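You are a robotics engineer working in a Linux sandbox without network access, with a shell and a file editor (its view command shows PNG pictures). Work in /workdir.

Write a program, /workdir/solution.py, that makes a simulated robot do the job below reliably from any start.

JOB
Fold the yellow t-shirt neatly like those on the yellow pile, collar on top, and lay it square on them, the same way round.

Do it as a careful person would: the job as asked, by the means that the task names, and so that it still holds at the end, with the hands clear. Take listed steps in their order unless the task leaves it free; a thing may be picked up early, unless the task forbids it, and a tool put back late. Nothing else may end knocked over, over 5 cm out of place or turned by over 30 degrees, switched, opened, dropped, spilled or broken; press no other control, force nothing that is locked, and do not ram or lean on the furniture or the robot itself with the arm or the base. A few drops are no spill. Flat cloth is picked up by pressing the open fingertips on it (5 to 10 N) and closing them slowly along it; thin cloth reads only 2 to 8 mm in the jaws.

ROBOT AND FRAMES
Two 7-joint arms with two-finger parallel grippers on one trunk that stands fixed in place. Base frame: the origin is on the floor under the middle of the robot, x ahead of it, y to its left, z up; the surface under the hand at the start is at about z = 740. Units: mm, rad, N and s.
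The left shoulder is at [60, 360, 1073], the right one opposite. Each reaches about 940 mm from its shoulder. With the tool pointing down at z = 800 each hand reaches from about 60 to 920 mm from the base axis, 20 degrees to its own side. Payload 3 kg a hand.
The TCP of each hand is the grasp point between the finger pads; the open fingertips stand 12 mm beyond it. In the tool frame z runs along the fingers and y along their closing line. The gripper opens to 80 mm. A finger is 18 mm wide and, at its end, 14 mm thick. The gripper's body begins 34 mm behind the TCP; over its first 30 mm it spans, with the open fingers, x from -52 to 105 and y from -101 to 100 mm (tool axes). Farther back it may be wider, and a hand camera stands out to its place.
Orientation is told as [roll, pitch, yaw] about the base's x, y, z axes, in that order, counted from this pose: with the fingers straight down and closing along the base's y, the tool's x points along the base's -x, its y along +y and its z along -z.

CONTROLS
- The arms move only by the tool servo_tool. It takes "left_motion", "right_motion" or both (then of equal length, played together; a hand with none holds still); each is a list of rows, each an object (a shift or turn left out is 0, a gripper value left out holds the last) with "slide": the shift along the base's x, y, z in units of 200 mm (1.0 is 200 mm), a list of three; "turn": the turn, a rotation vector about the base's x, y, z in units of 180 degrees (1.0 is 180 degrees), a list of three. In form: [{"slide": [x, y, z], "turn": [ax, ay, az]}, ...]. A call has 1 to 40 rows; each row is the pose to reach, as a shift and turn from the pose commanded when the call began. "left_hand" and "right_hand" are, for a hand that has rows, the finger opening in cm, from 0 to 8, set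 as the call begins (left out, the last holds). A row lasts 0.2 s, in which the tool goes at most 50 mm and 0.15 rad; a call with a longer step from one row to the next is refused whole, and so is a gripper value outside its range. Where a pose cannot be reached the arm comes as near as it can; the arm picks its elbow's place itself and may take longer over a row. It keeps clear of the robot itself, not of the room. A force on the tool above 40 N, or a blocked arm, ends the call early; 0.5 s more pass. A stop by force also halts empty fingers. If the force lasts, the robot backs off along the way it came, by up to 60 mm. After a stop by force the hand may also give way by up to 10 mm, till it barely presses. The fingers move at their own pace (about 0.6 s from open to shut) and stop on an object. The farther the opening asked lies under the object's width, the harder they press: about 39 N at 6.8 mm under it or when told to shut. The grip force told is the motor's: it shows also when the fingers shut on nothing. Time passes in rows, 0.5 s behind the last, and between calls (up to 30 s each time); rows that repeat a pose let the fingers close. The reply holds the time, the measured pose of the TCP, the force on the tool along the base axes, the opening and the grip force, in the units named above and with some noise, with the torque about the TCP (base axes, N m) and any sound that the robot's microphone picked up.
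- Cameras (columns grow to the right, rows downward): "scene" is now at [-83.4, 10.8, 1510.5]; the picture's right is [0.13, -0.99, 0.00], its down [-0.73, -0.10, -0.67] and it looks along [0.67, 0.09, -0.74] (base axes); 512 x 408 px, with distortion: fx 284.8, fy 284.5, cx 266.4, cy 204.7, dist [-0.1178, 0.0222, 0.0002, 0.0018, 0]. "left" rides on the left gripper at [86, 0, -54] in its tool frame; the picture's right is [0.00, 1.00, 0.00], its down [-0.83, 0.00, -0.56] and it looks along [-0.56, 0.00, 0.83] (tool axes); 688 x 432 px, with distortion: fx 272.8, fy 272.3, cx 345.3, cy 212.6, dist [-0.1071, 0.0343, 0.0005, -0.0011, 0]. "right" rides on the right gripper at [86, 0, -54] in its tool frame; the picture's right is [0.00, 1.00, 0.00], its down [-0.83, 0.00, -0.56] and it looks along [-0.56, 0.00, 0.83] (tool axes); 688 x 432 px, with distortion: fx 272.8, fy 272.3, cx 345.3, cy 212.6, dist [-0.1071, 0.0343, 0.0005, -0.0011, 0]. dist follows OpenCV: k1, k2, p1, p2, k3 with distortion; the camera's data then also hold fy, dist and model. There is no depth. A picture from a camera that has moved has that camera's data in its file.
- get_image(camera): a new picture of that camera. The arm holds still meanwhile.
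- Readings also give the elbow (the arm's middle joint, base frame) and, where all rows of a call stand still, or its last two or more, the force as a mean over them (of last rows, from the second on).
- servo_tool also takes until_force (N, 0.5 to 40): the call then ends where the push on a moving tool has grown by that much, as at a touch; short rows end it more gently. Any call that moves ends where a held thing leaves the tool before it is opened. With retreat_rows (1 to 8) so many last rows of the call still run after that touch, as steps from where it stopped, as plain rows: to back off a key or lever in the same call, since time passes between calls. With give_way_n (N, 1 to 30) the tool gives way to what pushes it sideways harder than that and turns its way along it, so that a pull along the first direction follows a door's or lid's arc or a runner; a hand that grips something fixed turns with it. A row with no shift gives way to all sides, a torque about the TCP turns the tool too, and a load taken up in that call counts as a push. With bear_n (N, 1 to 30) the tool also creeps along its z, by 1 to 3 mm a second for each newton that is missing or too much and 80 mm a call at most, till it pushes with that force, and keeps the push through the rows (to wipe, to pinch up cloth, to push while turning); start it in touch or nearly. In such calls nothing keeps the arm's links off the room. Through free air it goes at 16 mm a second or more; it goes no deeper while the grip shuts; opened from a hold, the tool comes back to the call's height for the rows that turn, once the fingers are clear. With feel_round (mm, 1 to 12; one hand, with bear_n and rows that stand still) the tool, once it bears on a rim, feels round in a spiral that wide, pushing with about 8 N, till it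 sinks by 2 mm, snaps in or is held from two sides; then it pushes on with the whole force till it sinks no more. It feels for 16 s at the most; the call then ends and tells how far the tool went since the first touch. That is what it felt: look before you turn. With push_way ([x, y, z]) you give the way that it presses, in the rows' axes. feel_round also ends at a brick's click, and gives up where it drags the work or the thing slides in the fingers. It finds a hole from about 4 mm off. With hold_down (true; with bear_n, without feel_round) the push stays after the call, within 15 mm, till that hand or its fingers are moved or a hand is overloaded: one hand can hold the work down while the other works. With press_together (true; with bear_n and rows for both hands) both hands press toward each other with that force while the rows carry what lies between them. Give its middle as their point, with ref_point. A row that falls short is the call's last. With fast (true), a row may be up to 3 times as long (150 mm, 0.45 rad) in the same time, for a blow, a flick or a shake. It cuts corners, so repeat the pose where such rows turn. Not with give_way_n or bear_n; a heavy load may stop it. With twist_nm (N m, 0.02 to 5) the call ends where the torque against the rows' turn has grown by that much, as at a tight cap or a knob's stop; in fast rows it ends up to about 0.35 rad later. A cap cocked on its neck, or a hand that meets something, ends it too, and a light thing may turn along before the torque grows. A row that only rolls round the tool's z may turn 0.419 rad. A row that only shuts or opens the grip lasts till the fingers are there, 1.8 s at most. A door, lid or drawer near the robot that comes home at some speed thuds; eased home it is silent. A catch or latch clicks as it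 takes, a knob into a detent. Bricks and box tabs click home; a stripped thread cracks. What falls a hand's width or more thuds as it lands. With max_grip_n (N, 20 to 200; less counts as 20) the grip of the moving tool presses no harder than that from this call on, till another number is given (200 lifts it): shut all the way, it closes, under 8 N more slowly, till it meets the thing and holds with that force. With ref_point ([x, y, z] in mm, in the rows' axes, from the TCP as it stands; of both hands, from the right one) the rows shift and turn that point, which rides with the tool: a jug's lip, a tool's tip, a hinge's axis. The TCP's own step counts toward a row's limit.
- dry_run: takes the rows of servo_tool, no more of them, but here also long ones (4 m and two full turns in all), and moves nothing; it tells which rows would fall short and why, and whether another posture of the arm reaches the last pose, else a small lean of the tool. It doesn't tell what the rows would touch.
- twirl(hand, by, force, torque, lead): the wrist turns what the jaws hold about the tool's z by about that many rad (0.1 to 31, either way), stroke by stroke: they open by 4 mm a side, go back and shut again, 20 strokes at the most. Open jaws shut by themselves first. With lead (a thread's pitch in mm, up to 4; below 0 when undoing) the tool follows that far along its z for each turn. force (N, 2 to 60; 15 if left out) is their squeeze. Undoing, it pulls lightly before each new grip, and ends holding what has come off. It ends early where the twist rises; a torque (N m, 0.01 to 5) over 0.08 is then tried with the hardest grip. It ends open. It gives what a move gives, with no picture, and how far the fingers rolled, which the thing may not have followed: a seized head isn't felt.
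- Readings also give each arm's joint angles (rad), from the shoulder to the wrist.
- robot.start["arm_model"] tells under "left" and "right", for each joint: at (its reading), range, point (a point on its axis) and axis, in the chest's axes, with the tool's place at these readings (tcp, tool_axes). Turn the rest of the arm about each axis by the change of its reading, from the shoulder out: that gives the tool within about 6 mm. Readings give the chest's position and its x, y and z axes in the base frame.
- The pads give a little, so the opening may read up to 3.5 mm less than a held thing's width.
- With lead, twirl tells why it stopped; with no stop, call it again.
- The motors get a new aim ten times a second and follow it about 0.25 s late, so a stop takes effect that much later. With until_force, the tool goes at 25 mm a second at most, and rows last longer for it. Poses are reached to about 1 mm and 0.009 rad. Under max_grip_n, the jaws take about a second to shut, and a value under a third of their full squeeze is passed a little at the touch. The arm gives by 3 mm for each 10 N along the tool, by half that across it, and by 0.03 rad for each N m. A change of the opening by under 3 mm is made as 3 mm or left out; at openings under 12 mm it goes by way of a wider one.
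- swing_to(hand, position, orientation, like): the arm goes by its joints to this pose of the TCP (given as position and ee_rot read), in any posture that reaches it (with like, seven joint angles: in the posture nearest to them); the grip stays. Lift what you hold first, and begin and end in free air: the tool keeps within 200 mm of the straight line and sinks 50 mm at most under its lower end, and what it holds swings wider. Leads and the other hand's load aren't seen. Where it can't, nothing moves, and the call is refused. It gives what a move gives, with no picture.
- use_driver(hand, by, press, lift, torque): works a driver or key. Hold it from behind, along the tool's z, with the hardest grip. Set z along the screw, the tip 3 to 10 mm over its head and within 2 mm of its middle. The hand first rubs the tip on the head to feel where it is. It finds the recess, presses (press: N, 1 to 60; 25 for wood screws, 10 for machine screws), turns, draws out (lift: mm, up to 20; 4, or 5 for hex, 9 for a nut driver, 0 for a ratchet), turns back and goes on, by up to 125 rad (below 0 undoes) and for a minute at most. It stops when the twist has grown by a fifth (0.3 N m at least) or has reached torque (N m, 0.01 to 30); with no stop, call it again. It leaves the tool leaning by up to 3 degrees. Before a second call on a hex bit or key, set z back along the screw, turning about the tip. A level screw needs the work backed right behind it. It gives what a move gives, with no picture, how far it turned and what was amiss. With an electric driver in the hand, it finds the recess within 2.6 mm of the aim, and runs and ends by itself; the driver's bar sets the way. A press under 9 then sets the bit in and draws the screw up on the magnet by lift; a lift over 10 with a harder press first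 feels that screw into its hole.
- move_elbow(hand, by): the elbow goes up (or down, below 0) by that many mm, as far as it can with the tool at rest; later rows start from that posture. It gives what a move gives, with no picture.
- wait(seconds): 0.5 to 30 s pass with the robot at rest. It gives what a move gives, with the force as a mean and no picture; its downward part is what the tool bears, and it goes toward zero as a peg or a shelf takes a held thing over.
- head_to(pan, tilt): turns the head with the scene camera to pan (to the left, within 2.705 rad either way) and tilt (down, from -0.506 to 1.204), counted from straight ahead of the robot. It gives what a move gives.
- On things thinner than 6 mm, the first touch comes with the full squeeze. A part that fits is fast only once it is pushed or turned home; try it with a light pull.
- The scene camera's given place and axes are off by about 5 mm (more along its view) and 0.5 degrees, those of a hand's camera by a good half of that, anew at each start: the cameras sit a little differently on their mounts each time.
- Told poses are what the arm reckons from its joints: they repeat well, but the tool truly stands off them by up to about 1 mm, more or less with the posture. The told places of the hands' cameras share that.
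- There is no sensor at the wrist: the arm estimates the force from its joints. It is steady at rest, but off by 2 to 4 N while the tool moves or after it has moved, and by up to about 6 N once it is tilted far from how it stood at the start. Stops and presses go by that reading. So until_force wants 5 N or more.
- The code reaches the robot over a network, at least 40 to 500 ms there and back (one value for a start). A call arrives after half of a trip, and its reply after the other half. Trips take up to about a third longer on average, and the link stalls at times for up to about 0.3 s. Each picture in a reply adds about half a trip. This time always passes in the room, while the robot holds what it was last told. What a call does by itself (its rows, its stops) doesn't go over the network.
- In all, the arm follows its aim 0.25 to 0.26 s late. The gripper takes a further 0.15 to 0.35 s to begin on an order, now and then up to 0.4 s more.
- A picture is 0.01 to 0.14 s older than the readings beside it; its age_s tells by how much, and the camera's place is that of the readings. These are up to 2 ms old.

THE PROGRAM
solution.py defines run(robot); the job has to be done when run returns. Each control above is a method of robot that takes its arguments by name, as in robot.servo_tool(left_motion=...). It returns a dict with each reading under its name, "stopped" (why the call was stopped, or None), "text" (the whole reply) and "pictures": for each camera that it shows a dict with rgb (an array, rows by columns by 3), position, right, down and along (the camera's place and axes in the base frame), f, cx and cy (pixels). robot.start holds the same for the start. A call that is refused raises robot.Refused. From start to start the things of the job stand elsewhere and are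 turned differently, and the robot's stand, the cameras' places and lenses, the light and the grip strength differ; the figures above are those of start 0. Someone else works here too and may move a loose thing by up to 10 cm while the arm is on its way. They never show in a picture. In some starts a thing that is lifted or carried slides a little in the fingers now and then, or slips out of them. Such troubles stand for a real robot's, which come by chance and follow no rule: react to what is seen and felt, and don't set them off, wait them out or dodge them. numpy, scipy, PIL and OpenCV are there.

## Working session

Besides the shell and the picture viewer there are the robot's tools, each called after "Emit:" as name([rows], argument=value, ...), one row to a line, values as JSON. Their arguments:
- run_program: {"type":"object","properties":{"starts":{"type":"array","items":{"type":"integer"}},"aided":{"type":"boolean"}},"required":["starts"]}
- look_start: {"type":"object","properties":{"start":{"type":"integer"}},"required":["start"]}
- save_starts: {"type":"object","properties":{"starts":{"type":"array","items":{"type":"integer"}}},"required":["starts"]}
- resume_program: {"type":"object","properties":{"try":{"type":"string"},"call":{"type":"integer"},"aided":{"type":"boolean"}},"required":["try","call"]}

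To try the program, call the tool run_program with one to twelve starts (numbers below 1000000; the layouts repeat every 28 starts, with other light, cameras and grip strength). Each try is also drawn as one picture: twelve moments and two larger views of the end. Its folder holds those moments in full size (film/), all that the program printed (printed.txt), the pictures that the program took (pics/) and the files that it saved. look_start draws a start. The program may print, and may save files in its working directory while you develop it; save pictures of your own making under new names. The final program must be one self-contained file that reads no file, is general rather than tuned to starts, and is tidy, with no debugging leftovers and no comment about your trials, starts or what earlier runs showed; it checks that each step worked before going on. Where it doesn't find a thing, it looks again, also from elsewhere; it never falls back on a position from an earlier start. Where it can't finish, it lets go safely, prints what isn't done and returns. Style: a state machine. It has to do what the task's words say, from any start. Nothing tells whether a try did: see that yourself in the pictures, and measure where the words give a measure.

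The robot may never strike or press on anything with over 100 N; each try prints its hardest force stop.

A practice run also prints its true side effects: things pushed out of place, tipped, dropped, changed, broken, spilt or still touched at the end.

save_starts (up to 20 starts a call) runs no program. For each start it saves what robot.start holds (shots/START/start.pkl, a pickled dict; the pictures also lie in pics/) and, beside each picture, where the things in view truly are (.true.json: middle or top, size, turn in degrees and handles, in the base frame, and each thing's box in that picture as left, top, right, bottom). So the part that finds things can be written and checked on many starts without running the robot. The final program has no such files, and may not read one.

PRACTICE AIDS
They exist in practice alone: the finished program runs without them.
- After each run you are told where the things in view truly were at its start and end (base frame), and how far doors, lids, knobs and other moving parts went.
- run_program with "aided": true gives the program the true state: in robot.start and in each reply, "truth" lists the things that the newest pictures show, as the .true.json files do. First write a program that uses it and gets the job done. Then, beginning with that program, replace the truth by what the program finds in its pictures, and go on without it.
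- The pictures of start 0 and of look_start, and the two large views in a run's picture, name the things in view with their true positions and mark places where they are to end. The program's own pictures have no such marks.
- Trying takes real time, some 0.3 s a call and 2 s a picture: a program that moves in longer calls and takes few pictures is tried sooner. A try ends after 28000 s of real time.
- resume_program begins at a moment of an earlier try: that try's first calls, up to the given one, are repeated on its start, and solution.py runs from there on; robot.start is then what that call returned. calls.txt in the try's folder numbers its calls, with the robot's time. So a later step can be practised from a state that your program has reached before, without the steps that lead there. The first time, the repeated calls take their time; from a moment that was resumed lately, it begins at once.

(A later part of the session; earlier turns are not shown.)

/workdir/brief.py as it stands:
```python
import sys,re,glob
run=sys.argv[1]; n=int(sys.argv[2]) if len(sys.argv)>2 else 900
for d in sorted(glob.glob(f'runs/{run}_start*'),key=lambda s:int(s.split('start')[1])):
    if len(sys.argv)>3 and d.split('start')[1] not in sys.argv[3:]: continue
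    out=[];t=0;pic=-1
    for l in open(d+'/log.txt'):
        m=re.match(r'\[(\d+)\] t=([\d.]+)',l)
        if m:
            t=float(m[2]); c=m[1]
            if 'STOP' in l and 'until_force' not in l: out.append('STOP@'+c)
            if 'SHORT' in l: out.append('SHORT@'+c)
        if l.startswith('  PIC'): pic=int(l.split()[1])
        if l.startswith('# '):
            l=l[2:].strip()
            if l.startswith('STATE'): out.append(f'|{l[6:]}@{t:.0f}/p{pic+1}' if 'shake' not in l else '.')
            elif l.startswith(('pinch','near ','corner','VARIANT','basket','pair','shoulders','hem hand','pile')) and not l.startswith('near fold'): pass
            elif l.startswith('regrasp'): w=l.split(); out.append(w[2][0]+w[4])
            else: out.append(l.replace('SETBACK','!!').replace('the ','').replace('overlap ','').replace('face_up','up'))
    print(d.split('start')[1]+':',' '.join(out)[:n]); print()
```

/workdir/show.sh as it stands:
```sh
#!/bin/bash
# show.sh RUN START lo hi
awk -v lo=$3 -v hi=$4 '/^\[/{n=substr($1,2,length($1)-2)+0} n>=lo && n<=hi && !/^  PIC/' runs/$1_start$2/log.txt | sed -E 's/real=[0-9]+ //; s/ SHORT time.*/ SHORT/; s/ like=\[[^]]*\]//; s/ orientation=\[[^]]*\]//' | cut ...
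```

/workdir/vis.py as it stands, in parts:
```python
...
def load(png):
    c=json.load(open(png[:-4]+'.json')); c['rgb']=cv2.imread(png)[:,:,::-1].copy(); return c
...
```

```bash
cd /workdir && python brief.py 018 2200
```

```text
154: |survey@0/p0 |pick_up@6/p3 heap shift [-3. -4.] . r205 . |make_room@39/p8 . l456 . r442 |find_corner@92/p18 span 255 -> 339 |inspect@132/p21 inspect 1304 up 1 Spread(492,-247 a68.8 ov0.85 top32 hem [-127.   20.] [89. 56.] cuff [-212.  317.] [234. 325.] area 119) |take_shoulders@138/p22 holds [(13, False), (71, True)] line 90 span 288 -> 360 |inspect@169/p23 inspect 1535 up 0 Spread(780,-33 a-177.8 ov0.97 top9 hem [-141.   24.] [137.  19.] cuff [-197.  332.] [221. 319.] area 136) |take_hem@175/p24 holds [(35, False)] line 170 span 269 -> 318 |inspect@203/p25 inspect 1563 up 0 Spread(665,117 a-101.4 ov0.97 top4 hem [-146.    5.] [144.  15.] cuff [-185.  339.] [172. 337.] area 134) |fold_side@211/p26 side 1 [[142.0, 12.0], [175.0, 335.0]] [65. 91.] lean left 29 lean right 32 |check_side@230/p26 edges [149, 143, 197, 154, 68, 83, 93, 96] error [4. 2.] FLAWS [] |fold_side@245/p27 side -1 [[-136.0, 4.0], [-177.0, 342.0]] [63. 90.] lean left 35 lean right 35 |check_side@258/p27 edges [68, 87, 97, 101, 54, 72, 83, 86] error [2. 8.] strip Block(633,-82 a-99.9 162x427 out13 fill0.95) FLAWS [] |fold_in_half@277/p28 lean right 35 |check_packet@296/p28 packet Block(613,-179 a-100.1 173x217 out5 fill0.95) FLAWS [] |stack@312/p29 |check_pile@348/p32 result Block(772,-656 a-26.3 177x232 out3 fill0.95) over 17 across -1 along 23 size 1.00 turn 4 crease 0 result Block(771,-659 a-27.0 176x230 out2 fill0.96) over 13 across 4 along 24 size 0.99 turn 1 crease 0 FLAWS [] |return_basket@386/p34

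155: |survey@0/p0 |pick_up@6/p3 heap shift [-2. -5.] . r349 . |make_room@42/p8 . l409 . r413 . l437 |find_corner@103/p22 span 204 -> 279 |inspect@138/p25 inspect 1430 up 0 Spread(394,-30 a-8.5 ov0.91 top21 hem [-109.   17.] [160.   8.] cuff [-184.  332.] [139. 337.] area 118) |take_shoulders@144/p26 holds [(6, True)] line 90 holds [(16, False)] line 170 span 268 -> 328 |inspect@174/p27 inspect 1525 up 0 Spread(542,-238 a82.4 ov0.96 top22 hem [-134.   13.] [144.  10.] cuff [-185.  353.] [166. 346.] area 129) |take_shoulders@182/p28 holds [(16, True), (47, False)] line 90 span 271 -> 334 |inspect@215/p29 inspect 1466 up 0 Spread(774,-37 a-176.9 ov0.95 top28 hem [-136.   10.] [142.  12.] cuff [-189.  348.] [198. 310.] area 129) |take_hem@221/p30 holds [(38, False)] line 170 span 268 -> 321 |inspect@248/p31 inspect 1547 up 0 Spread(656,114 a-103.5 ov0.97 top0 hem [-143.    0.] [144.  13.] cuff [-190.  337.] [170. 354.] area 135) |fold_side@256/p32 side 1 [[144.0, 8.0], [182.0, 348.0]] [65. 91.] lean left 29 lean right 32 |check_side@270/p32 edges [145, 144, 179, 147, 67, 84, 96, 100] error [2. 6.] FLAWS [] |fold_side@284/p33 side -1 [[-131.0, 5.0], [-173.0, 342.0]] [64. 88.] lean left 35 lean right 35 |check_side@296/p33 edges [68, 84, 97, 99, 52, 72, 84, 89] error [1. 7.] strip Block(622,-83 a-101.2 162x421 out14 fill0.95) FLAWS [] |fold_in_half@313/p34 lean right 35 |check_packet@332/p34 packet Block(600,-180 a-101.5 175x214 out4 fill0.94) FLAWS [] |stack@350/p35 |check_pile@380/p38 result Block(692,-524 a25.3 169x224 out12 fill0.94) over 19 across 6 along 16 size 1.00 turn 1 crease 0 result Block(692,-527 a23.0 175x227 out3 fill0.94) over 8 across 6 along 13 size 0.98 turn -1 crease 0 FLAWS [] |return_basket@421/p40

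157: |survey@0/p0 |pick_up@5/p3 heap shift [-3. -7.] . r220 . |make_room@41/p8 . l386 . r384 . l411 |find_corner@111/p22 span 192 -> 254 |inspect@151/p25 inspect 1330 up 0 Spread(385,-16 a-6.6 ov0.89 top27 hem [-99.  16.] [149.   7.] cuff [-178.  312.] [146. 338.] area 114) |take_shoulders@157/p26 holds [(6, True)] line 90 holds [(6, False)] line 170 span 227 -> 326 |inspect@186/p27 inspect 1586 up 0 Spread(531,-234 a85.1 ov0.98 top8 hem [-142.   14.] [144.  11.] cuff [-171.  313.] [216. 323.] area 134) |take_shoulders@194/p28 holds [(13, True), (38, False)] line 90 span 255 -> 314 |inspect@228/p29 inspect 1587 up 0 Spread(777,-29 a-175.7 ov0.97 top5 hem [-142.   12.] [147.   7.] cuff [-177.  335.] [211. 314.] area 137) |take_hem@235/p30 holds [(19, False)] line 170 span 279 -> 327 |inspect@262/p31 inspect 1514 up 0 Spread(607,141 a-97.5 ov0.96 top12 hem [-139.   13.] [153.  14.] cuff [-170.  346.] [165. 345.] area 131) |take_shoulders@270/p32 holds [(196, True), (8, False)] line 90 span 257 -> 337 |inspect@309/p33 inspect 1572 up 0 Spread(776,-44 a-177.1 ov0.96 top17 hem [-138.   12.] [151.  12.] cuff [-201.  324.] [219. 323.] area 138) |take_hem@315/p34 holds [(19, False)] line 170 span 279 -> 324 |inspect@342/p35 inspect 1543 up 0 Spread(607,141 a-99.1 ov0.95 top1 hem [-145.    5.] [153.  10.] cuff [-193.  330.] [174. 340.] area 138) |fold_side@351/p36 side 1 [[150.0, 7.0], [177.0, 338.0]] [65. 91.] lean left 32 lean right 32 |check_side@370/p36 edges [141, 148, 198, 151, 73, 84, 93, 99] error [9. 2.] FLAWS [] |fold_side@384/p37 side -1 [[-130.0, 2.0], [-181.0, 327.0]] [61. 90.] lean left 35 lean right 35 |check_side@397/p37 edges [65, 80, 93, 96, 58, 78, 88, 94] error [-1.  3.] strip Block(579,-57 a-97.8 162x428 out15 fill0.96) FLAWS [] |fold_in_half@415/p38 lean right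 35 |check_packet@435/p38 packet Block(564,-151 a-97.9 175x225 out6 fill0.95) FLAWS [] |stack@451/p39 |check_pile@483/p42 result Block(520,-539 a29.8 168x233 out2 fill0.95) over 9 across -6 along 20 size 0.99 turn 3 crease 220 result Block(520,-539 a30.3 171x238 out4 fill0.96) over 12 across -6 along 17 size 0.98 turn 3 crease 0 FLAWS [] |return_basket@520/p44

161: |survey@0/p0 |pick_up@5/p3 heap shift [-2. -5.] . r275 . |make_room@36/p8 . l424 . r484 |find_corner@76/p18 span 234 -> 321 |inspect@112/p21 inspect 1387 up 0 Spread(394,-34 a-5.1 ov0.96 top13 hem [-139.   17.] [152.  18.] cuff [-179.  344.] [155. 339.] area 126) |take_shoulders@117/p22 holds [(6, True)] line 90 holds [(16, False)] line 170 span 279 -> 364 |inspect@144/p23 inspect 1547 up 0 Spread(539,-233 a82.7 ov0.95 top-0 hem [-145.    9.] [146.   7.] cuff [-199.  349.] [220. 309.] area 140) |take_shoulders@153/p24 holds [(19, True), (47, False)] line 90 span 267 -> 332 |inspect@185/p25 inspect 1503 up 0 Spread(783,-47 a-176.3 ov0.94 top12 hem [-138.   12.] [145.   9.] cuff [-233.  323.] [232. 323.] area 141) |take_hem@191/p26 holds [(38, False)] line 170 span 272 -> 336 |inspect@216/p27 inspect 1534 up 0 Spread(668,112 a-101.1 ov0.94 top1 hem [-144.    1.] [140.   2.] cuff [-181.  339.] [181. 346.] area 139) |fold_side@225/p28 side 1 [[135.0, 1.0], [178.0, 346.0]] [65. 91.] lean left 32 lean right 32 SHORT@118 !! a hand fell short of its goal |recover@241/p28 |search@252/p28 |inspect@259/p30 inspect 1089 up 0 Spread(662,111 a-96.9 ov0.77 top23 hem [-143.   12.] [45. -7.] cuff [-159.  348.] [110. 380.] area 102) |take_shoulders@261/p31 holds [(677, True), (64, False)] line 90 span 229 -> 291 |inspect@296/p32 inspect 1406 up 0 Spread(797,-69 a-186.0 ov0.89 top20 hem [-140.   12.] [84. 15.] cuff [-203.  328.]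 [114. 381.] area 116) |take_hem@301/p33 holds [(44, False)] line 170 span 213 -> 273 |inspect@326/p34 inspect 1257 up 0 Spread(656,122 a-95.2 ov0.83 top28 hem [-106.   18.] [140.  11.] cuff [-105.  365.] [140. 377.] area 105) |take_shoulders@334/p35 holds [(411, True), (55, False)] line 90 span 220 -> 295 |inspect@372/p36 inspect 1405 up 0 Spread(802,-64 a-185.5 ov0.89 top27 hem [-140.   13.] [121.  -7.] cuff [-189.  333.] [107. 384.] area 116) |take_hem@377/p37 holds [(60, False)] line 170 span 249 -> 332 |inspect@404/p38 inspect 1563 up 0 Spread(667,105 a-102.1 ov0.95 top0 hem [-147.    6.] [143.  12.] cuff [-190.  332.] [174. 355.] area 140) |fold_side@412/p39 side 1 [[145.0, 11.0], [176.0, 356.0]] [65. 91.] lean left 26 lean right 32 |check_side@426/p3

163: |survey@0/p0 |pick_up@6/p3 heap shift [-1. -5.] . r201 . |make_room@37/p8 . l349 . r357 . l436 |find_corner@98/p22 STOP@65 !! cloth slipped out of left hand |recover@101/p22 . l434 . r454 |find_corner@133/p30 span 237 -> 339 |inspect@170/p33 inspect 1164 up 1 Spread(534,-302 a78.0 ov0.72 top19 hem [-179.   47.] [ 95. 135.] cuff [-210.  317.] [184. 348.] area 102) |take_shoulders@176/p34 holds [(10, False), (26, True)] line 90 span 285 -> 351 |inspect@204/p35 inspect 1283 up 0 Spread(761,-38 a-175.3 ov0.88 top59 hem [-142.   22.] [144.  10.] cuff [-222.  313.] [218. 319.] area 120) |take_hem@210/p36 holds [(13, False)] line 170 span 276 -> 323 |inspect@236/p37 inspect 1515 up 0 Spread(576,140 a-98.3 ov0.96 top6 hem [-143.   13.] [145.  10.] cuff [-179.  351.] [164. 334.] area 133) |take_shoulders@244/p38 holds [(82, True), (6, False)] line 90 span 267 -> 345 |inspect@283/p39 inspect 1614 up 0 Spread(768,-36 a-179.4 ov0.96 top8 hem [-139.    6.] [141.   2.] cuff [-230.  321.] [221. 302.] area 140) |take_hem@289/p40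 holds [(13, False)] line 170 span 268 -> 313 |inspect@313/p41 inspect 1574 up 0 Spread(589,134 a-101.1 ov0.97 top1 hem [-143.    3.] [143.   9.] cuff [-187.  338.] [172. 340.] area 136) |fold_side@321/p42 side 1 [[141.0, 5.0], [177.0, 338.0]] [65. 91.] lean left 32 lean right 32 |check_side@335/p42 edges [143, 151, 192, 157, 65, 84, 96, 101] error [0. 5.] FLAWS [] |fold_side@350/p43 side -1 [[-133.0, 5.0], [-173.0, 339.0]] [65. 88.] lean left 35 lean right 35 |check_side@367/p43 edges [65, 85, 93, 96, 53, 72, 84, 89] error [1. 4.] strip Block(559,-64 a-100.2 159x423 out14 fill0.96) FLAWS [] |fold_in_half@385/p44 lean right 35 |check_packet@410/p44 packet Block(538,-158 a-100.6 171x218 out5 fill0.94) FLAWS [] |stack@425/p45 |check_pile@456/p48 result Block(556,-666 a-13.3 169x227 out2 fill0.95) over 9 across 7 along 12 size 0.97 turn 0 crease 0 result Block(555,-667 a-14.4 172x228 out2 fill0.96) over 9 across 9 along 11 size 0.96 turn 0 crease 0 FLAWS [] |return_basket@496/p50

164: |survey@0/p0 |pick_up@4/p3 heap shift [-0. -5.] . r211 . |make_room@35/p8 . . l413 . r455 |find_corner@90/p22 !! Traceback (most recent call last): |recover@104/p24 . l465 . r428 |find_corner@142/p32 span 257 -> 337 |inspect@181/p35 inspect 1414 up 1 Spread(480,156 a-69.0 ov0.81 top7 hem [-114.  126.] [124.  14.] cuff [-224.  294.] [220. 314.] area 114) |take_shoulders@188/p36 holds [(41, False), (119, True)] line 90 span 282 -> 325 |inspect@210/p37 inspect 1305 up 0 Spread(759,-37 a-178.2 ov0.87 top61 hem [-139.   34.] [133.  23.] cuff [-192.  321.] [153. 326.] area 115) |take_hem@216/p38 holds [(16, False)] line 170 span 262 -> 307 |inspect@240/p39 inspect 1540 up 0 Spread(603,153 a-96.3 ov0.96 top5 hem [-145.   17.] [151.  16.] cuff [-181.  334.] [161. 348.] area 130) |fold_side@248/p40 side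 1 [[147.0, 14.0], [160.0, 347.0]] [65. 91.] lean left 32 lean right 32 |check_side@261/p40 edges [147, 150, 193, 141, 66, 87, 100, 106] error [ 1. 10.] FLAWS [] |fold_side@274/p41 side -1 [[-135.0, 18.0], [-174.0, 335.0]] [64. 86.] lean left 35 lean right 35 |check_side@287/p41 edges [61, 76, 84, 90, 54, 75, 89, 98] error [-5. -4.] strip Block(578,-50 a-96.5 156x408 out17 fill0.96) FLAWS [] |fold_in_half@304/p42 lean right 35 |check_packet@322/p42 packet Block(565,-133 a-98.2 170x203 out7 fill0.96) FLAWS [] |stack@338/p43 |check_pile@365/p46 result Block(475,-466 a12.6 167x215 out1 fill0.94) over 8 across 9 along -0 size 0.95 turn -0 crease 72 result Block(473,-467 a12.1 168x219 out1 fill0.95) over 12 across 11 along -3 size 0.96 turn -1 crease 0 FLAWS [] |return_basket@401/p48

165: |survey@0/p0 |pick_up@7/p3 heap shift [-1. -5.] . r232 . |make_room@41/p8 . l408 . r427 |find_corner@90/p18 span 253 -> 341 |inspect@131/p21 inspect 1463 up 1 Spread(507,-238 a73.3 ov0.92 top26 hem [-143.   15.] [104.  33.] cuff [-214.  317.] [189. 337.] area 125) |take_shoulders@137/p22 holds [(19, False), (59, True)] line 90 span 289 -> 351 |inspect@165/p23 inspect 1325 up 0 Spread(773,-36 a-173.9 ov0.89 top49 hem [-118.   27.] [145.   8.] cuff [-187.  344.] [223. 323.] area 123) |take_hem@171/p24 holds [(29, False)] line 170 span 253 -> 302 |inspect@202/p25 inspect 1552 up 0 Spread(669,132 a-98.9 ov0.95 top6 hem [-135.   12.] [143.   5.] cuff [-188.  344.] [173. 354.] area 137) |fold_side@211/p26 side 1 [[142.0, -3.0], [193.0, 342.0]] [65. 91.] lean left 29 lean right 32 |check_side@227/p26 edges [143, 146, 177, 169, 77, 89, 96, 100] error [12.  6.] FLAWS [] |fold_side@243/p27 side -1 [[-123.0, 17.0], [-162.0, 355.0]] [59. 88.] lean left 35 lean right 35 |check_side@259/p27 edges [66, 82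, 93, 97, 66, 79, 84, 88] error [1. 3.] strip Block(650,-73 a-94.2 166x431 out10 fill0.95) FLAWS [] |fold_in_half@278/p28 SHORT@119 lean right 35 |check_packet@306/p28 packet Block(639,-170 a-94.3 173x218 out5 fill0.96) FLAWS [] |stack@323/p29 |check_pile@356/p32 result Block(625,-648 a22.2 175x227 out2 fill0.94) over 9 across -6 along 20 size 0.99 turn 12 crease 100 result Block(624,-648 a22.6 175x230 out3 fill0.96) over 10 across -3 along 19 size 0.99 turn 10 crease 0 FLAWS ['it lies askew'] |take_off@394/p34 . l341 . r375 . l402 . r411 |find_corner@479/p50 span 190 -> 255 |inspect@518/p53 inspect 1066 up 0 Spread(341,-14 a-19.5 ov0.73 top57 hem [-70.  15.] [137. 127.] cuff [-123.  383.] [150. 254.] area 90) |pick_corner@524/p54 . l455 . r447 . l434 |find_corner@592/p66 span 244 -> 340 |inspect@634/p69

167: |survey@0/p0 |pick_up@5/p3 heap shift [-3. -7.] . r339 . |make_room@38/p8 . l431 . r438 |find_corner@82/p18 span 232 -> 326 |inspect@119/p21 inspect 872 up 1 Spread(505,-259 a84.7 ov0.53 top14 hem [-144.   71.] [169. 301.] cuff [-128.  349.] [189. 374.] area 71) |take_shoulders@125/p22 holds [(6, False), (9, True)] line 90 span 258 -> 323 |inspect@154/p23 inspect 1001 up 0 Spread(794,-3 a-176.4 ov0.53 top13 hem [-144.  200.] [154. 110.] cuff [-185.  381.] [131. 364.] area 74) |take_shoulders@160/p24 holds [(6, False)] line 90 span 262 -> 370 |inspect@183/p25 inspect 1003 up 0 Spread(286,83 a-29.8 ov0.59 top19 hem [-112.  104.] [220. 272.] cuff [-175.  363.] [230. 296.] area 80) |pick_corner@190/p26 . l481 . r438 . l442 |find_corner@254/p38 span 217 -> 331 |inspect@297/p41 inspect 1120 up 1 Spread(456,-259 a65.3 ov0.62 top24 hem [-145.  117.] [209. 275.] cuff [-190.  329.] [204. 316.] area 84) |take_shoulders@303/p42 holds [(6, False), (89, True)] line 90 span 279 ->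 335 |inspect@333/p43 inspect 1613 up 0 Spread(774,-40 a-175.5 ov0.97 top1 hem [-127.    4.] [147.  11.] cuff [-192.  326.] [226. 317.] area 138) |take_hem@339/p44 holds [(16, False)] line 170 span 263 -> 315 |inspect@366/p45 inspect 1553 up 0 Spread(603,138 a-98.4 ov0.96 top5 hem [-137.    7.] [148.   7.] cuff [-189.  350.] [171. 333.] area 136) |fold_side@374/p46 side 1 [[146.0, 5.0], [171.0, 335.0]] [65. 91.] lean left 32 lean right 32 |check_side@394/p46 edges [146, 149, 197, 177, 65, 81, 90, 91] error [-0.  0.] FLAWS [] |fold_side@408/p47 side -1 [[-130.0, 8.0], [-182.0, 351.0]] [65. 91.] lean left 35 lean right 35 |check_side@421/p47 edges [76, 84, 94, 99, 52, 70, 80, 79] error [8. 4.] strip Block(582,-69 a-98.1 160x426 out14 fill0.96) FLAWS [] |fold_in_half@439/p48 lean right 35 |check_packet@462/p48 packet Block(566,-164 a-96.7 170x218 out4 fill0.96) FLAWS [] |stack@478/p49 |check_pile@511/p52 result Block(605,-528 a-7.5 169x226 out1 fill0.95) over 8 across -2 along 24 size 0.98 turn 5 crease 0 result Block(604,-527 a-6.8 173x229 out2 fill0.95) over 9 across -2 along 20 size 0.96 turn 3 crease 0 FLAWS [] |return_basket@547/p54

169: |survey@0/p0 |pick_up@5/p3 heap shift [-1. -6.] . r333 . |make_room@35/p8 . l427 . r426 |find_corner@79/p18 span 231 -> 338 |inspect@118/p21 inspect 1054 up 1 Spread(526,-227 a77.5 ov0.81 top88 hem [-142.    7.] [139.  18.] cuff [-164.  333.] [217. 286.] area 109) |take_shoulders@124/p22 holds [(6, False), (67, True)] line 90 span 292 -> 370 |inspect@147/p23 inspect 1207 up 0 Spread(781,-69 a-178.7 ov0.80 top31 hem [-145.   77.] [142.  60.] cuff [-185.  346.] [231. 364.] area 110) |take_hem@153/p24 holds [(13, False)] line 170 span 275 -> 333 |inspect@179/p25 inspect 1560 up 0 Spread(578,141 a-98.6 ov0.97 top2 hem [-136.    7.] [147.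   9.] cuff [-188.  337.] [170. 341.] area 134) |fold_side@187/p26 side 1 [[146.0, 7.0], [175.0, 338.0]] [65. 91.] lean left 32 lean right 32 |check_side@206/p26 edges [149, 145, 195, 167, 71, 84, 93, 97] error [7. 1.] FLAWS [] |fold_side@220/p27 side -1 [[-132.0, 9.0], [-178.0, 343.0]] [62. 90.] lean left 35 lean right 35 |check_side@233/p27 edges [73, 87, 97, 99, 59, 75, 83, 87] error [7. 8.] strip Block(556,-61 a-96.9 166x425 out12 fill0.96) FLAWS ['side folds are off'] |start_over@252/p28 . l447 . r368 . l381 . . r417 |find_corner@344/p48 span 236 -> 336 |inspect@382/p51 inspect 1053 up 0 Spread(437,132 a-63.6 ov0.69 top44 hem [-75.  93.] [107.  65.] cuff [-236.  330.] [181. 354.] area 96) |take_shoulders@387/p52 holds [(41, True), (141, False)] line 90 span 270 -> 369 |inspect@429/p53 inspect 1518 up 0 Spread(749,-59 a-177.7 ov0.94 top31 hem [-138.   17.] [139.  18.] cuff [-200.  325.] [229. 321.] area 129) |take_hem@435/p54 holds [(13, False)] line 170 span 266 -> 327 |inspect@460/p55 inspect 1600 up 0 Spread(598,141 a-100.5 ov0.97 top4 hem [-142.    7.] [145.   6.] cuff [-183.  338.] [183. 343.] area 137) |fold_side@468/p56 side 1 [[145.0, 2.0], [191.0, 339.0]] [65. 91.] lean left 32 lean right 32 |check_side@484/p56 edges [143, 148, 191, 156, 66, 82, 94, 100] error [0. 4.] FLAWS [] |fold_side@498/p57 side -1 [[-128.0, 3.0], [-173.0, 342.0]] [65. 89.] lean left 35 lean right 35 |check_side@512/p57 edges [70, 81, 93, 97, 53, 71, 82, 88] error [3. 2.] strip Block(572,-60 a-99.7 157x428 out14 fill0.97) FLAWS [] |fold_in_half@529/

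170: |survey@0/p0 |pick_up@5/p3 heap shift [-1. -4.] . r341 . |make_room@38/p8 . . l429 . !! cloth has caught on a finger of right hand |recover@86/p20 . r432 . l438 . r459 |find_corner@137/p32 span 252 -> 338 |inspect@173/p35 inspect 1419 up 1 Spread(533,-247 a75.5 ov0.90 top45 hem [-140.    6.] [138.  19.] cuff [-212.  319.] [225. 298.] area 127) |take_shoulders@178/p36 holds [(19, False), (55, True)] line 90 span 290 -> 367 |inspect@205/p37 inspect 1335 up 0 Spread(773,-30 a-178.3 ov0.88 top54 hem [-108.   36.] [129.  22.] cuff [-224.  307.] [224. 316.] area 124) |take_hem@211/p38 holds [(22, False)] line 170 span 228 -> 265 |inspect@241/p39 inspect 1591 up 0 Spread(669,130 a-99.2 ov0.96 top12 hem [-131.   23.] [141.  20.] cuff [-178.  339.] [193. 326.] area 133) |fold_side@249/p40 side 1 [[139.0, 17.0], [196.0, 325.0]] [65. 91.] lean left 29 lean right 32 |check_side@271/p40 edges [137, 149, 181, 145, 64, 86, 99, 101] error [-0.  8.] FLAWS [] |fold_side@286/p41 side -1 [[-119.0, 18.0], [-167.0, 338.0]] [65. 87.] lean left 35 lean right 35 |check_side@298/p41 edges [76, 89, 96, 100, 51, 72, 84, 87] error [12.  6.] strip Block(647,-69 a-99.0 165x412 out12 fill0.96) FLAWS [] |fold_in_half@317/p42 lean right 35 |check_packet@336/p42 packet Block(633,-155 a-100.1 175x207 out5 fill0.97) FLAWS [] |stack@352/p43 |check_pile@379/p46 result Block(591,-647 a30.5 171x230 out3 fill0.92) over 20 across -2 along 21 size 0.98 turn 2 crease 0 result Block(588,-650 a30.0 175x223 out2 fill0.93) over 8 across -1 along 17 size 0.95 turn 2 crease 0 FLAWS [] |return_basket@415/p48

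172: |survey@0/p0 |pick_up@6/p3 heap shift [-2. -4.] . r202 . |make_room@39/p8 . l388 . r393 . l452 |find_corner@111/p22 span 249 -> 339 |inspect@153/p25 inspect 1125 up 1 Spread(537,-234 a69.9 ov0.83 top78 hem [-121.    9.] [115.  16.] cuff [-186.  317.] [223. 317.] area 113) |take_shoulders@159/p26 holds [(44, False), (61, True)] line 90 span 295 -> 369 |inspect@187/p27 inspect 1221 up 0 Spread(807,-46 a-174.9 ov0.87 top67 hem [-132.   17.] [145.  13.] cuff [-220.  317.] [221. 301.] area 118) |take_hem@196/p28 holds [(29, False)] line 170 span 265 -> 314 |inspect@226/p29 inspect 1577 up 0 Spread(692,59 a-98.6 ov0.98 top4 hem [-145.   13.] [141.  15.] cuff [-174.  341.] [180. 332.] area 133) |take_shoulders@234/p30 holds [(1063, True), (44, False)] line 90 span 267 -> 341 |inspect@274/p31 inspect 1522 up 0 Spread(831,-57 a-182.2 ov0.95 top2 hem [-141.    8.] [140.   7.] cuff [-197.  339.] [228. 319.] area 143) |take_hem@280/p32 holds [(65, False)] line 170 span 268 -> 306 |inspect@313/p33 inspect 1593 up 0 Spread(685,58 a-99.3 ov0.97 top2 hem [-145.    7.] [144.  13.] cuff [-195.  331.] [182. 331.] area 137) |fold_side@322/p34 side 1 [[141.0, 13.0], [178.0, 332.0]] [65. 91.] lean left 20 lean right 32 |check_side@341/p34 edges [148, 151, 205, 156, 62, 80, 93, 99] error [-4.  2.] FLAWS [] |fold_side@356/p35 side -1 [[-135.0, 7.0], [-190.0, 333.0]] [74. 90.] lean left 35 lean right 35 |check_side@371/p35 edges [65, 75, 84, 94, 50, 67, 80, 85] error [-1. -5.] strip Block(656,-137 a-99.9 145x422 out18 fill0.98) FLAWS ['side folds are off'] |start_over@388/p36 missed ['right'] . l388 . r358 . l354 . r392 |find_corner@476/p52 span 194 -> 250 |inspect@515/p55 inspect 1017 up 0 Spread(431,14 a-29.3 ov0.72 top60 hem [-42. -16.] [167. 137.] cuff [-128.  396.] [ 72. 372.] area 95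) |take_shoulders@521/p56 holds [(352, True)] line 90 holds [(359, False)] line 170 |pick_corner@521/p56 . l444 . r434 |find_corner@574/p64 span 267 -> 339 |inspect@614/p67 inspect 1421 up 0 Spread(614,-237 a86.0 ov0.89 top53 hem [-142.   18.] [145.  27.] cuff [-180.  348.] [211. 264.] area 120) |take_shoulders@620/p68 holds [(26, True), (49, False)] line 90 span 264 -> 343 |inspect@661/p69

173: |survey@0/p0 |pick_up@6/p3 heap shift [-2. -4.] . r319 . |make_room@40/p8 . l429 . r467 |find_corner@94/p18 span 217 -> 338 |inspect@134/p21 inspect 1279 up 0 Spread(512,-272 a74.3 ov0.82 top46 hem [-142.   18.] [83. 42.] cuff [-204.  312.] [228. 312.] area 111) |take_shoulders@140/p22 holds [(10, True), (37, False)] line 90 span 271 -> 368 |inspect@178/p23 inspect 1516 up 1 Spread(778,-58 a-180.2 ov0.96 top4 hem [-150.    5.] [142.  13.] cuff [-222.  319.] [236. 316.] area 141) |take_shoulders@186/p24 holds [(6, True)] line 90 holds [(19, False)] line 170 span 281 -> 322 |inspect@214/p25 inspect 1318 up 0 Spread(553,-223 a84.5 ov0.89 top50 hem [-136.   29.] [144.   7.] cuff [-203.  334.] [194. 335.] area 122) |take_shoulders@222/p26 holds [(16, True), (51, False)] line 90 span 272 -> 334 |inspect@257/p27 inspect 1284 up 0 Spread(771,-15 a-175.2 ov0.89 top54 hem [-141.   14.] [146.  10.] cuff [-221.  330.] [188. 335.] area 124) |take_hem@263/p28 holds [(38, False)] line 170 span 276 -> 329 |inspect@291/p29 inspect 1553 up 0 Spread(671,105 a-100.2 ov0.95 top0 hem [-145.   -5.] [144.   5.] cuff [-187.  337.] [177. 345.] area 140) |fold_side@300/p30 side 1 [[142.0, 2.0], [180.0, 343.0]] [65. 91.] lean left 26 lean right 32 |check_side@323/p30 edges [147, 148, 196, 159, 65, 83, 95, 101] error [-0.  4.] FLAWS [] |fold_side@337/p31 side -1 [[-133.0, -4.0], [-179.0, 339.0]] [65. 89.] lean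 left 35 lean right 35 |check_side@352/p31 edges [72, 85, 94, 98, 52, 71, 82, 87] error [7. 3.] strip Block(646,-92 a-99.6 160x427 out14 fill0.96) FLAWS [] |fold_in_half@369/p32 lean right 35 |check_packet@390/p32 packet Block(628,-187 a-99.2 172x214 out5 fill0.95) FLAWS [] |stack@407/p33 |check_pile@440/p36 result Block(590,-690 a-8.8 173x226 out2 fill0.94) over 12 across -1 along 23 size 1.03 turn 1 crease 0 result Block(590,-690 a-8.6 174x229 out1 fill0.95) over 12 across 2 along 21 size 1.00 turn -0 crease 0 FLAWS [] |return_basket@483/p38
```

```bash
cd /workdir && cat runs/018_start169/solution.py; ./show.sh 018 165 117 123 300; grep -n "\[117\]\|\[118\]" -A3 runs/018_start161/calls.txt | cut -c1-300 | head; sed -n 116,120p runs/018_start161/calls.txt | cut -c1-400; cat dev.py
```

```text
import sys
sys.path.insert(0,'/workdir')
import shirt,dev
F={157:['flat'],172:['flat'],163:['flat'],169:['strip']}
def run(robot):
    dev.launch(robot,shirt,lambda st:dict(STOP=620,force=F.get(st,[])))
[117] t=277.6  right_hand=8.0 L(470,345,1200) g23.6 F(-0,3,1) R(600,-72,1092) g79.6 F(1,-2,-0) E (-10,360,1392) (212,-292,1354) Q 0.02,-0.47,0.02,2.22,0.01,1.40,-0.32 0.36,0.28,0.12,1.62,0.05,1.40,0.47
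[118] t=277.6 get_image camera=right L(470,345,1200) g23.6 F(-0,3,1) R(600,-72,1092) g79.6 F(1,-2,-0) E (-10,360,1392) (212,-292,1354) Q 0.02,-0.47,0.02,2.22,0.01,1.40,-0.32 0.36,0.28,0.12,1.62,0.05,1.40,0.47
# edges [66, 82, 93, 97, 66, 79, 84, 88] error [1. 3.]
# strip Block(650,-73 a-94.2 166x431 out10 fill0.95)
# FLAWS []
# STATE fold_in_half
# pinch right [665. 126.] cost 3 yaw 176 pitch -2 end 176
[119] t=284.6  right_hand=5.6 L(470,345,1200) g23.6 F(-1,3,1) R(663,124,798) g55.6 F(-0,-0,0) E (-10,360,1392) (310,-151,1049) Q 0.02,-0.47,0.02,2.22,0.01,1.40,-0.32 0.64,1.39,0.20,0.48,-0.30,1.43,-2.30 SHORT
[120] t=286.2  bear_n=8 L(470,345,1200) g23.6 F(-1,3,1) R(663,122,787) g55.6 F(2,0,1) E (-10,360,1392) (311,-153,1049) Q 0.02,-0.47,0.02,2.22,0.01,1.40,-0.32 0.64,1.39,0.21,0.51,-0.31,1.40,-2.30
[121] t=287.9  bear_n=8 L(470,345,1200) g23.6 F(-1,3,1) R(662,120,774) g55.6 F(0,-1,0) E (-10,360,1392) (313,-155,1050) Q 0.02,-0.47,0.02,2.22,0.01,1.40,-0.32 0.63,1.39,0.21,0.55,-0.31,1.37,-2.29
[122] t=289.5  bear_n=8 L(470,345,1200) g23.6 F(-1,3,1) R(662,118,765) g55.6 F(0,-1,1) E (-10,360,1392) (314,-156,1050) Q 0.02,-0.47,0.02,2.22,0.01,1.40,-0.32 0.63,1.39,0.21,0.57,-0.31,1.35,-2.29
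[123] t=291.1  bear_n=8 L(470,344,1200) g23.6 F(-1,3,1) R(662,118,759) g54.2 F(-8,-7,11) E (-10,360,1392) (315,-157,1049) Q 0.02,-0.47,0.02,2.22,0.01,1.40,-0.32 0.62,1.40,0.21,0.58,-0.31,1.33,-2.30

116 235.6 s servo_tool
117 238.6 s servo_tool
118 240.9 s servo_tool
119 242.0 s move_elbow
120 243.4 s servo_tool
import json,time,pickle,traceback
import numpy as np
class Logged:
    """Dev proxy: logs each call and the truth to log.txt."""
    def __init__(s,robot):
        s._r=robot; s.start=robot.start; s.Refused=robot.Refused; s._f=open('log.txt','w'); s._n=0; s._t=time.time(); s.last=robot.start; s._p=0
    def say(s,*a): print(*a,file=s._f,flush=True)
    def __getattr__(s,name):
        def call(**kw):
            r=getattr(s._r,name)(**kw); s._n+=1
            if 'left_position' in r: s.last=r
            L=s.last; f=lambda v:'('+','.join('%.0f'%x for x in v)+')'
            ex=' '.join(f'{k}={v}' for k,v in kw.items() if not k.endswith('motion'))
            s.say(f"[{s._n}] t={L['time']:.1f} real={time.time()-s._t:.0f} {name if name!='servo_tool' else ''} {ex} "+' '.join(f"{h[0].upper()}{f(L[h+'_position'])} g{L[h+'_finger_gap']} F{f(L[h+'_wrist_force'])}" for h in('left','right'))+' E '+' '.join(f(L[h+'_elbow']) for h in('left','right'))+' Q '+' '.join(','.join('%.2f'%x for x in L[h+'_joint angles']) for h in('left','right'))+(f" STOP {r['stopped']}" if r.get('stopped') else '')+(' SHORT '+r['text'][:300].replace('\n',' ') if 'short' in r.get('text','') else ''))
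            if name=='get_image':
                s.say('  PIC',s._p,kw['camera'],json.dumps(r.get('truth',[]))); s._p+=1
            return r
        return call
def which_start(robot):
    import os
    for s in map(int,os.listdir('/workdir/shots')):
        d=pickle.load(open(f'/workdir/shots/{s}/start.pkl','rb'))
        if np.allclose(d['left_position'],robot.start['left_position'],atol=1): return s
    return -1
def launch(robot,module,variant=lambda st:{}):
    st=which_start(robot); robot=Logged(robot)
    v=dict(variant(st)); robot.say('# VARIANT',st,v); F=list(v.pop('force',()))
    for k,x in v.items(): setattr(module,k,x)
    def forced(n):
        if n in F: F.remove(n); return True
        return False
    module.forced=forced
    module.note=lambda *a:robot.say('#',*a)
    try: module.run(robot)
    except Exception: robot.say('# CRASH',traceback.format_exc()); print('CRASH')
```

```bash
cd /workdir && cat kin.py | head -60; python - <<'E'
import pickle
d=pickle.load(open('shots/0/start.pkl','rb'))
m=d['arm_model']['right']
print(m)
E
grep -h "SHORT" runs/01[5-8]_start*/log.txt | sed -E 's/real=[0-9]+ //' | cut -c1-420
```

```text
import numpy as np, pickle
from scipy.spatial.transform import Rotation as Rot
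from scipy.optimize import least_squares
D=pickle.load(open('/workdir/shots/0/start.pkl','rb'))
DOWN=np.diag([-1.,1.,-1.])
def rod(a,t):
    K=np.array([[0,-a[2],a[1]],[a[2],0,-a[0]],[-a[1],a[0],0]]); return np.eye(3)+np.sin(t)*K+(1-np.cos(t))*K@K
class Arm:
    def __init__(s,h):
        m=D['arm_model'][h]; s.at=np.array(m['at']); s.rng=np.array(m['range'])
        s.pt=np.array(m['point'])+[0,0,1073.]; s.ax=np.array(m['axis']); s.ax/=np.linalg.norm(s.ax,axis=1)[:,None]
        s.tcp=np.array(m['tcp'])+[0,0,1073.]; s.T=np.array(m['tool_axes']).T
    def fk(s,q):
        R=np.eye(3); t=np.zeros(3); P=[];A=[]
        for i in range(7):
            P.append(R@s.pt[i]+t); A.append(R@s.ax[i])
            r=rod(s.ax[i],q[i]-s.at[i]); t=t+R@(s.pt[i]-r@s.pt[i]); R=R@r
        p=R@s.tcp+t; P=np.array(P);A=np.array(A)
        J=np.vstack([np.cross(A,p-P).T,A.T*200])
        return p,R@s.T,P,J
    def ik(s,p,R,q,it=60):
        q=np.array(q,float)
        for _ in range(it):
            pp,RR,P,J=s.fk(q)
            e=np.r_[p-pp,200*Rot.from_matrix(R@RR.T).as_rotvec()]
            if np.linalg.norm(e)<.3: break
            free=np.ones(7,bool)
            for k in range(3):
                Jf=J*free; dq=Jf.T@np.linalg.solve(Jf@Jf.T+100*np.eye(6),e)
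                hit=((q+dq<s.rng[:,0])|(q+dq>s.rng[:,1]))&free
                if not hit.any(): break
                free&=~hit
            dq*=min(1,.3/np.abs(dq).max())
            q=np.clip(q+dq,s.rng[:,0],s.rng[:,1])
        return q,np.linalg.norm(e)
    def track(s,way,q=None,verbose=True):
        q=s.at.copy() if q is None else q
        out=[]
        for p,rot in way:
            p0,R0,_,_=s.fk(q); R=rot.as_matrix()@DOWN; p=np.array(p,float)
            rv=Rot.from_matrix(R@R0.T).as_rotvec(); n=int(max(np.linalg.norm(p-p0)/40,np.linalg.norm(rv)/.14))+1; worst=0
            for i in range(1,n+1):
                q,e=s.ik(p0+(p-p0)*i/n,Rot.from_rotvec(rv*i/n).as_matrix()@R0,q); worst=max(worst,e)
            P=s.fk(q)[2]
            if verbose: print(p,'err %.1f worst %.1f'%(e,worst),'q',q.round(2),'margin %.2f'%np.minimum(q-s.rng[:,0],s.rng[:,1]-q).min(),'elbow',P[3].round(),'wrist',P[5].round())
            out.append((e,worst,q))
        return out
{'at': [0.42185, -0.06178, 0.07906, 2.0745, 0.00524, 1.12853, 0.49847], 'range': [[-2.86234, 2.86234], [-1.72788, 1.72788], [-2.86234, 2.86234], [0.10472, 3.03687], [-2.86234, 2.86234], [-0.57596, 3.12414], [-3.64774, 2.07694]], 'point': [[60.0, -360.0, 0.0], [60.0, -360.0, 0.0], [42.2, -368.0, 315.4], [114.4, -328.4, 320.5], [450.1, -145.2, 230.7], [450.1, -145.2, 230.7], [527.4, -103.1, 123.7]], 'axis': [[0.0, 0.0, 1.0], [-0.4094, 0.9123, 0.0], [-0.0563, -0.0253, 0.9981], [-0.4801, 0.8772, -0.0049], [0.7938, 0.4321, -0.4279], [-0.4781, 0.8783, -0.0001], [0.0001, 0.0, -1.0]], 'slides': [False, False, False, False, False, False, False], 'tcp': [527.4, -103.2, 23.7], 'tool_axes': [[-1.0, -0.0001, -0.0001], [-0.0001, 1.0, 0.0], [0.0001, 0.0, -1.0]]}
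[80] t=167.6  bear_n=8 L(887,74,756) g38.1 F(1,-0,5) R(872,-207,757) g38.1 F(-0,-0,8) E (360,261,989) (384,-320,1070) Q 0.23,1.59,0.35,0.46,-0.44,0.59,-3.05 0.01,1.35,0.44,0.84,-0.93,0.86,-1.90 SHORT time: 167.6 left_position: [887.1, 74.4, 755.6] left_ee_rot: [0.007, 0.525, 2.806] left_wrist_force: [0.9, -0.4, 4.8] left_mean force: [0.62, -0.07, 3.1] left_ft_torque: [-0.16, 0.08, 0.05] left_finger_gap: 38.1 left_gra
[89] t=191.1   L(529,31,768) g2.4 F(3,-0,-0) R(830,9,770) g3.5 F(-2,2,1) E (289,261,1284) (379,-295,1048) Q 0.36,0.62,0.14,2.21,-0.73,0.06,-0.79 0.01,1.48,0.83,0.92,-1.27,0.56,-2.91 SHORT time: 191.1 left_position: [528.8, 31.4, 767.8] left_ee_rot: [0.274, -0.059, -1.99] left_wrist_force: [3.3, -0.4, -0.5] left_ft_torque: [-0.1, -0.26, 0.18] left_finger_gap: 2.4 left_grasp_force: 20.9 left_joint angles: [0.363, 0.616
[89] t=195.9  right_hand=3.8 L(580,271,1130) g79.8 F(-2,-1,0) R(534,134,917) g37.9 F(1,2,5) E (110,349,1396) (253,-209,1289) Q 0.07,-0.10,0.09,2.03,0.01,1.21,-0.19 0.57,0.60,0.28,1.64,-0.19,0.94,0.84 SHORT time: 195.9 left_position: [579.8, 270.9, 1130.5] left_ee_rot: [-0.002, -0.002, -0.352] left_wrist_force: [-2.3, -1.4, 0.2] left_ft_torque: [0.17, -0.28, 0.05] left_finger_gap: 79.8 left_grasp_force: 0.2 left_joint
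[60] t=93.6  left_hand=3.6 L(522,-146,1004) g36.5 F(1,1,0) R(424,-216,796) g2.6 F(-1,0,1) E (213,205,1316) (205,-314,1362) Q 0.76,0.47,0.09,1.58,-0.04,1.08,-0.27 0.29,0.23,0.04,2.78,-0.23,0.04,-0.93 SHORT time: 93.6 left_position: [522.1, -145.9, 1004.0] left_ee_rot: [0.002, -0.009, -1.131] left_wrist_force: [1.3, 0.8, 0.2] left_ft_torque: [-0.07, 0.13, -0.01] left_finger_gap: 36.5 left_grasp_force: 0.1 left_joint an
[112] t=181.1  left_hand=3.6 L(513,-173,1000) g36.2 F(3,1,-1) R(424,-248,795) g1.7 F(0,-0,1) E (223,213,1315) (202,-320,1364) Q 0.64,0.49,0.27,1.62,-0.12,0.95,-0.24 0.27,0.21,0.01,2.82,-0.08,0.00,-1.12 SHORT time: 181.1 left_position: [513.4, -172.9, 1000.2] left_ee_rot: [0.003, -0.103, -1.175] left_wrist_force: [2.6, 1.0, -1.1] left_ft_torque: [-0.14, 0.12, 0.03] left_finger_gap: 36.2 left_grasp_force: 0.1 left_join
[114] t=185.3  left_hand=6.0 L(514,-173,1012) g60.3 F(2,0,-1) R(424,-248,836) g1.7 F(0,0,1) E (129,136,1300) (154,-333,1385) Q 1.54,0.61,-0.84,1.61,0.55,1.03,-0.62 0.22,0.05,0.07,2.86,-0.03,0.11,-1.16 SHORT time: 185.3 left_position: [513.6, -172.6, 1012.4] left_ee_rot: [0.017, -0.124, -1.178] left_wrist_force: [2.3, 0.1, -0.8] left_ft_torque: [0.01, 0.23, -0.02] left_finger_gap: 60.3 left_grasp_force: 0.1 left_joint
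[117] t=190.6  left_hand=6.0 L(513,-173,1024) g60.3 F(2,0,-1) R(424,-247,848) g1.7 F(0,0,-2) E (156,166,1317) (139,-336,1389) Q 1.31,0.50,-0.54,1.61,0.33,1.00,-0.50 0.22,0.00,0.08,2.86,-0.00,0.15,-1.18 SHORT time: 190.6 left_position: [513.1, -172.9, 1024.5] left_ee_rot: [0.014, -0.122, -1.18] left_wrist_force: [2.0, 0.5, -0.8] left_ft_torque: [-0.18, 0.14, -0.04] left_finger_gap: 60.3 left_grasp_force: 0.1 left_join
[111] t=297.2  right_hand=5.6 L(470,345,1199) g79.9 F(1,-2,1) R(706,66,788) g55.9 F(-2,0,-2) E (-11,354,1392) (329,-176,1049) Q -0.02,-0.47,0.05,2.22,0.02,1.40,-0.33 0.54,1.40,0.22,0.50,-0.33,1.41,-2.33 SHORT time: 297.2 left_position: [469.7, 344.9, 1199.2] left_ee_rot: [0.005, 0.002, -0.349] left_wrist_force: [0.9, -1.7, 1.4] left_ft_torque: [0.29, 0.01, -0.06] left_finger_gap: 79.9 left_grasp_force: 0.0 left_joint
[74] t=135.4  bear_n=8 L(551,148,755) g37.6 F(1,-0,2) R(826,63,757) g38.0 F(1,-1,1) E (301,324,1290) (342,-212,1001) Q 0.05,0.60,0.30,2.23,-0.52,0.35,0.50 0.42,1.54,0.25,0.53,-0.33,0.56,-3.05 SHORT time: 135.4 left_position: [551.4, 148.2, 755.4] left_ee_rot: [0.005, -0.032, -0.277] left_wrist_force: [0.6, -0.5, 1.7] left_ft_torque: [0.05, 0.13, -0.06] left_finger_gap: 37.6 left_grasp_force: 0.0 left_joint angles: [0
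[75] t=136.4  bear_n=8 L(551,148,755) g37.6 F(1,-1,5) R(826,64,757) g38.0 F(-0,-0,1) E (302,324,1289) (341,-211,1000) Q 0.05,0.60,0.30,2.22,-0.52,0.35,0.50 0.42,1.55,0.25,0.52,-0.33,0.56,-3.05 SHORT time: 136.4 left_position: [551.2, 148.1, 754.7] left_ee_rot: [0.003, -0.032, -0.277] left_wrist_force: [1.2, -0.7, 5.1] left_ft_torque: [0.04, 0.23, -0.08] left_finger_gap: 37.6 left_grasp_force: 0.0 left_joint angles: [
[76] t=137.2  bear_n=8 L(552,148,755) g37.6 F(-0,0,6) R(826,64,757) g38.0 F(-0,-0,2) E (302,324,1289) (341,-209,1003) Q 0.05,0.60,0.30,2.22,-0.52,0.35,0.50 0.45,1.53,0.15,0.54,-0.20,0.55,-3.08 SHORT time: 137.2 left_position: [551.5, 147.8, 754.6] left_ee_rot: [0.002, -0.031, -0.278] left_wrist_force: [-0.1, 0.4, 5.5] left_ft_torque: [-0.12, 0.14, -0.22] left_finger_gap: 37.6 left_grasp_force: 0.1 left_joint angles: 
[77] t=138.0  bear_n=8 L(552,148,754) g37.6 F(-0,1,8) R(826,64,757) g38.0 F(0,-1,4) E (303,324,1289) (341,-209,1002) Q 0.05,0.60,0.30,2.22,-0.51,0.35,0.50 0.45,1.54,0.15,0.54,-0.20,0.55,-3.08 SHORT time: 138.0 left_position: [551.8, 147.9, 754.2] left_ee_rot: [0.0, -0.033, -0.28] left_wrist_force: [-0.3, 0.9, 7.8] left_ft_torque: [-0.17, 0.15, -0.25] left_finger_gap: 37.6 left_grasp_force: 0.0 left_joint angles: [0.0
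[78] t=140.2  bear_n=8 left_hand=0.0 right_hand=0.0 L(552,147,754) g3.4 F(2,-2,8) R(827,63,757) g3.8 F(-1,0,6) E (303,325,1289) (337,-209,990) Q 0.04,0.60,0.30,2.22,-0.51,0.34,0.50 0.46,1.57,0.14,0.47,-0.19,0.58,-3.09 SHORT time: 140.2 left_position: [552.1, 147.4, 754.2] left_ee_rot: [-0.002, -0.035, -0.279] left_wrist_force: [1.8, -1.6, 8.4] left_ft_torque: [0.1, 0.24, -0.04] left_finger_gap: 3.4 left_grasp_force: 
[118] t=240.9  left_hand=2.4 right_hand=2.4 L(688,92,810) g23.7 F(1,1,0) R(593,-244,813) g23.9 F(-0,-3,-1) E (362,238,1049) (317,-337,1273) Q 0.36,1.39,0.10,0.44,-0.04,1.88,-1.35 0.06,0.66,0.09,1.79,0.19,1.22,-1.35 SHORT time: 240.9 left_position: [687.9, 92.4, 809.9] left_ee_rot: [-0.562, 0.056, -1.768] left_wrist_force: [0.7, 1.1, 0.0] left_ft_torque: [-0.13, -0.13, -0.09] left_finger_gap: 23.7 left_grasp_force: 0.
[213] t=475.8  right_hand=5.6 L(470,344,1199) g24.6 F(0,0,2) R(677,101,779) g55.9 F(1,-0,-3) E (-9,360,1392) (316,-161,1038) Q 0.02,-0.47,0.02,2.21,0.01,1.40,-0.32 0.63,1.43,0.12,0.46,-0.20,1.41,-2.21 SHORT time: 475.8 left_position: [470.4, 344.5, 1199.4] left_ee_rot: [0.0, 0.004, -0.349] left_wrist_force: [0.3, 0.2, 2.1] left_ft_torque: [-0.01, -0.05, -0.09] left_finger_gap: 24.6 left_grasp_force: 0.1 left_joint an
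[119] t=284.6  right_hand=5.6 L(470,345,1200) g23.6 F(-1,3,1) R(663,124,798) g55.6 F(-0,-0,0) E (-10,360,1392) (310,-151,1049) Q 0.02,-0.47,0.02,2.22,0.01,1.40,-0.32 0.64,1.39,0.20,0.48,-0.30,1.43,-2.30 SHORT time: 284.6 left_position: [470.0, 344.9, 1200.0] left_ee_rot: [0.0, 0.0, -0.347] left_wrist_force: [-0.6, 2.8, 1.4] left_ft_torque: [-0.26, 0.07, -0.13] left_finger_gap: 23.6 left_grasp_force: 0.2 left_joint an
```

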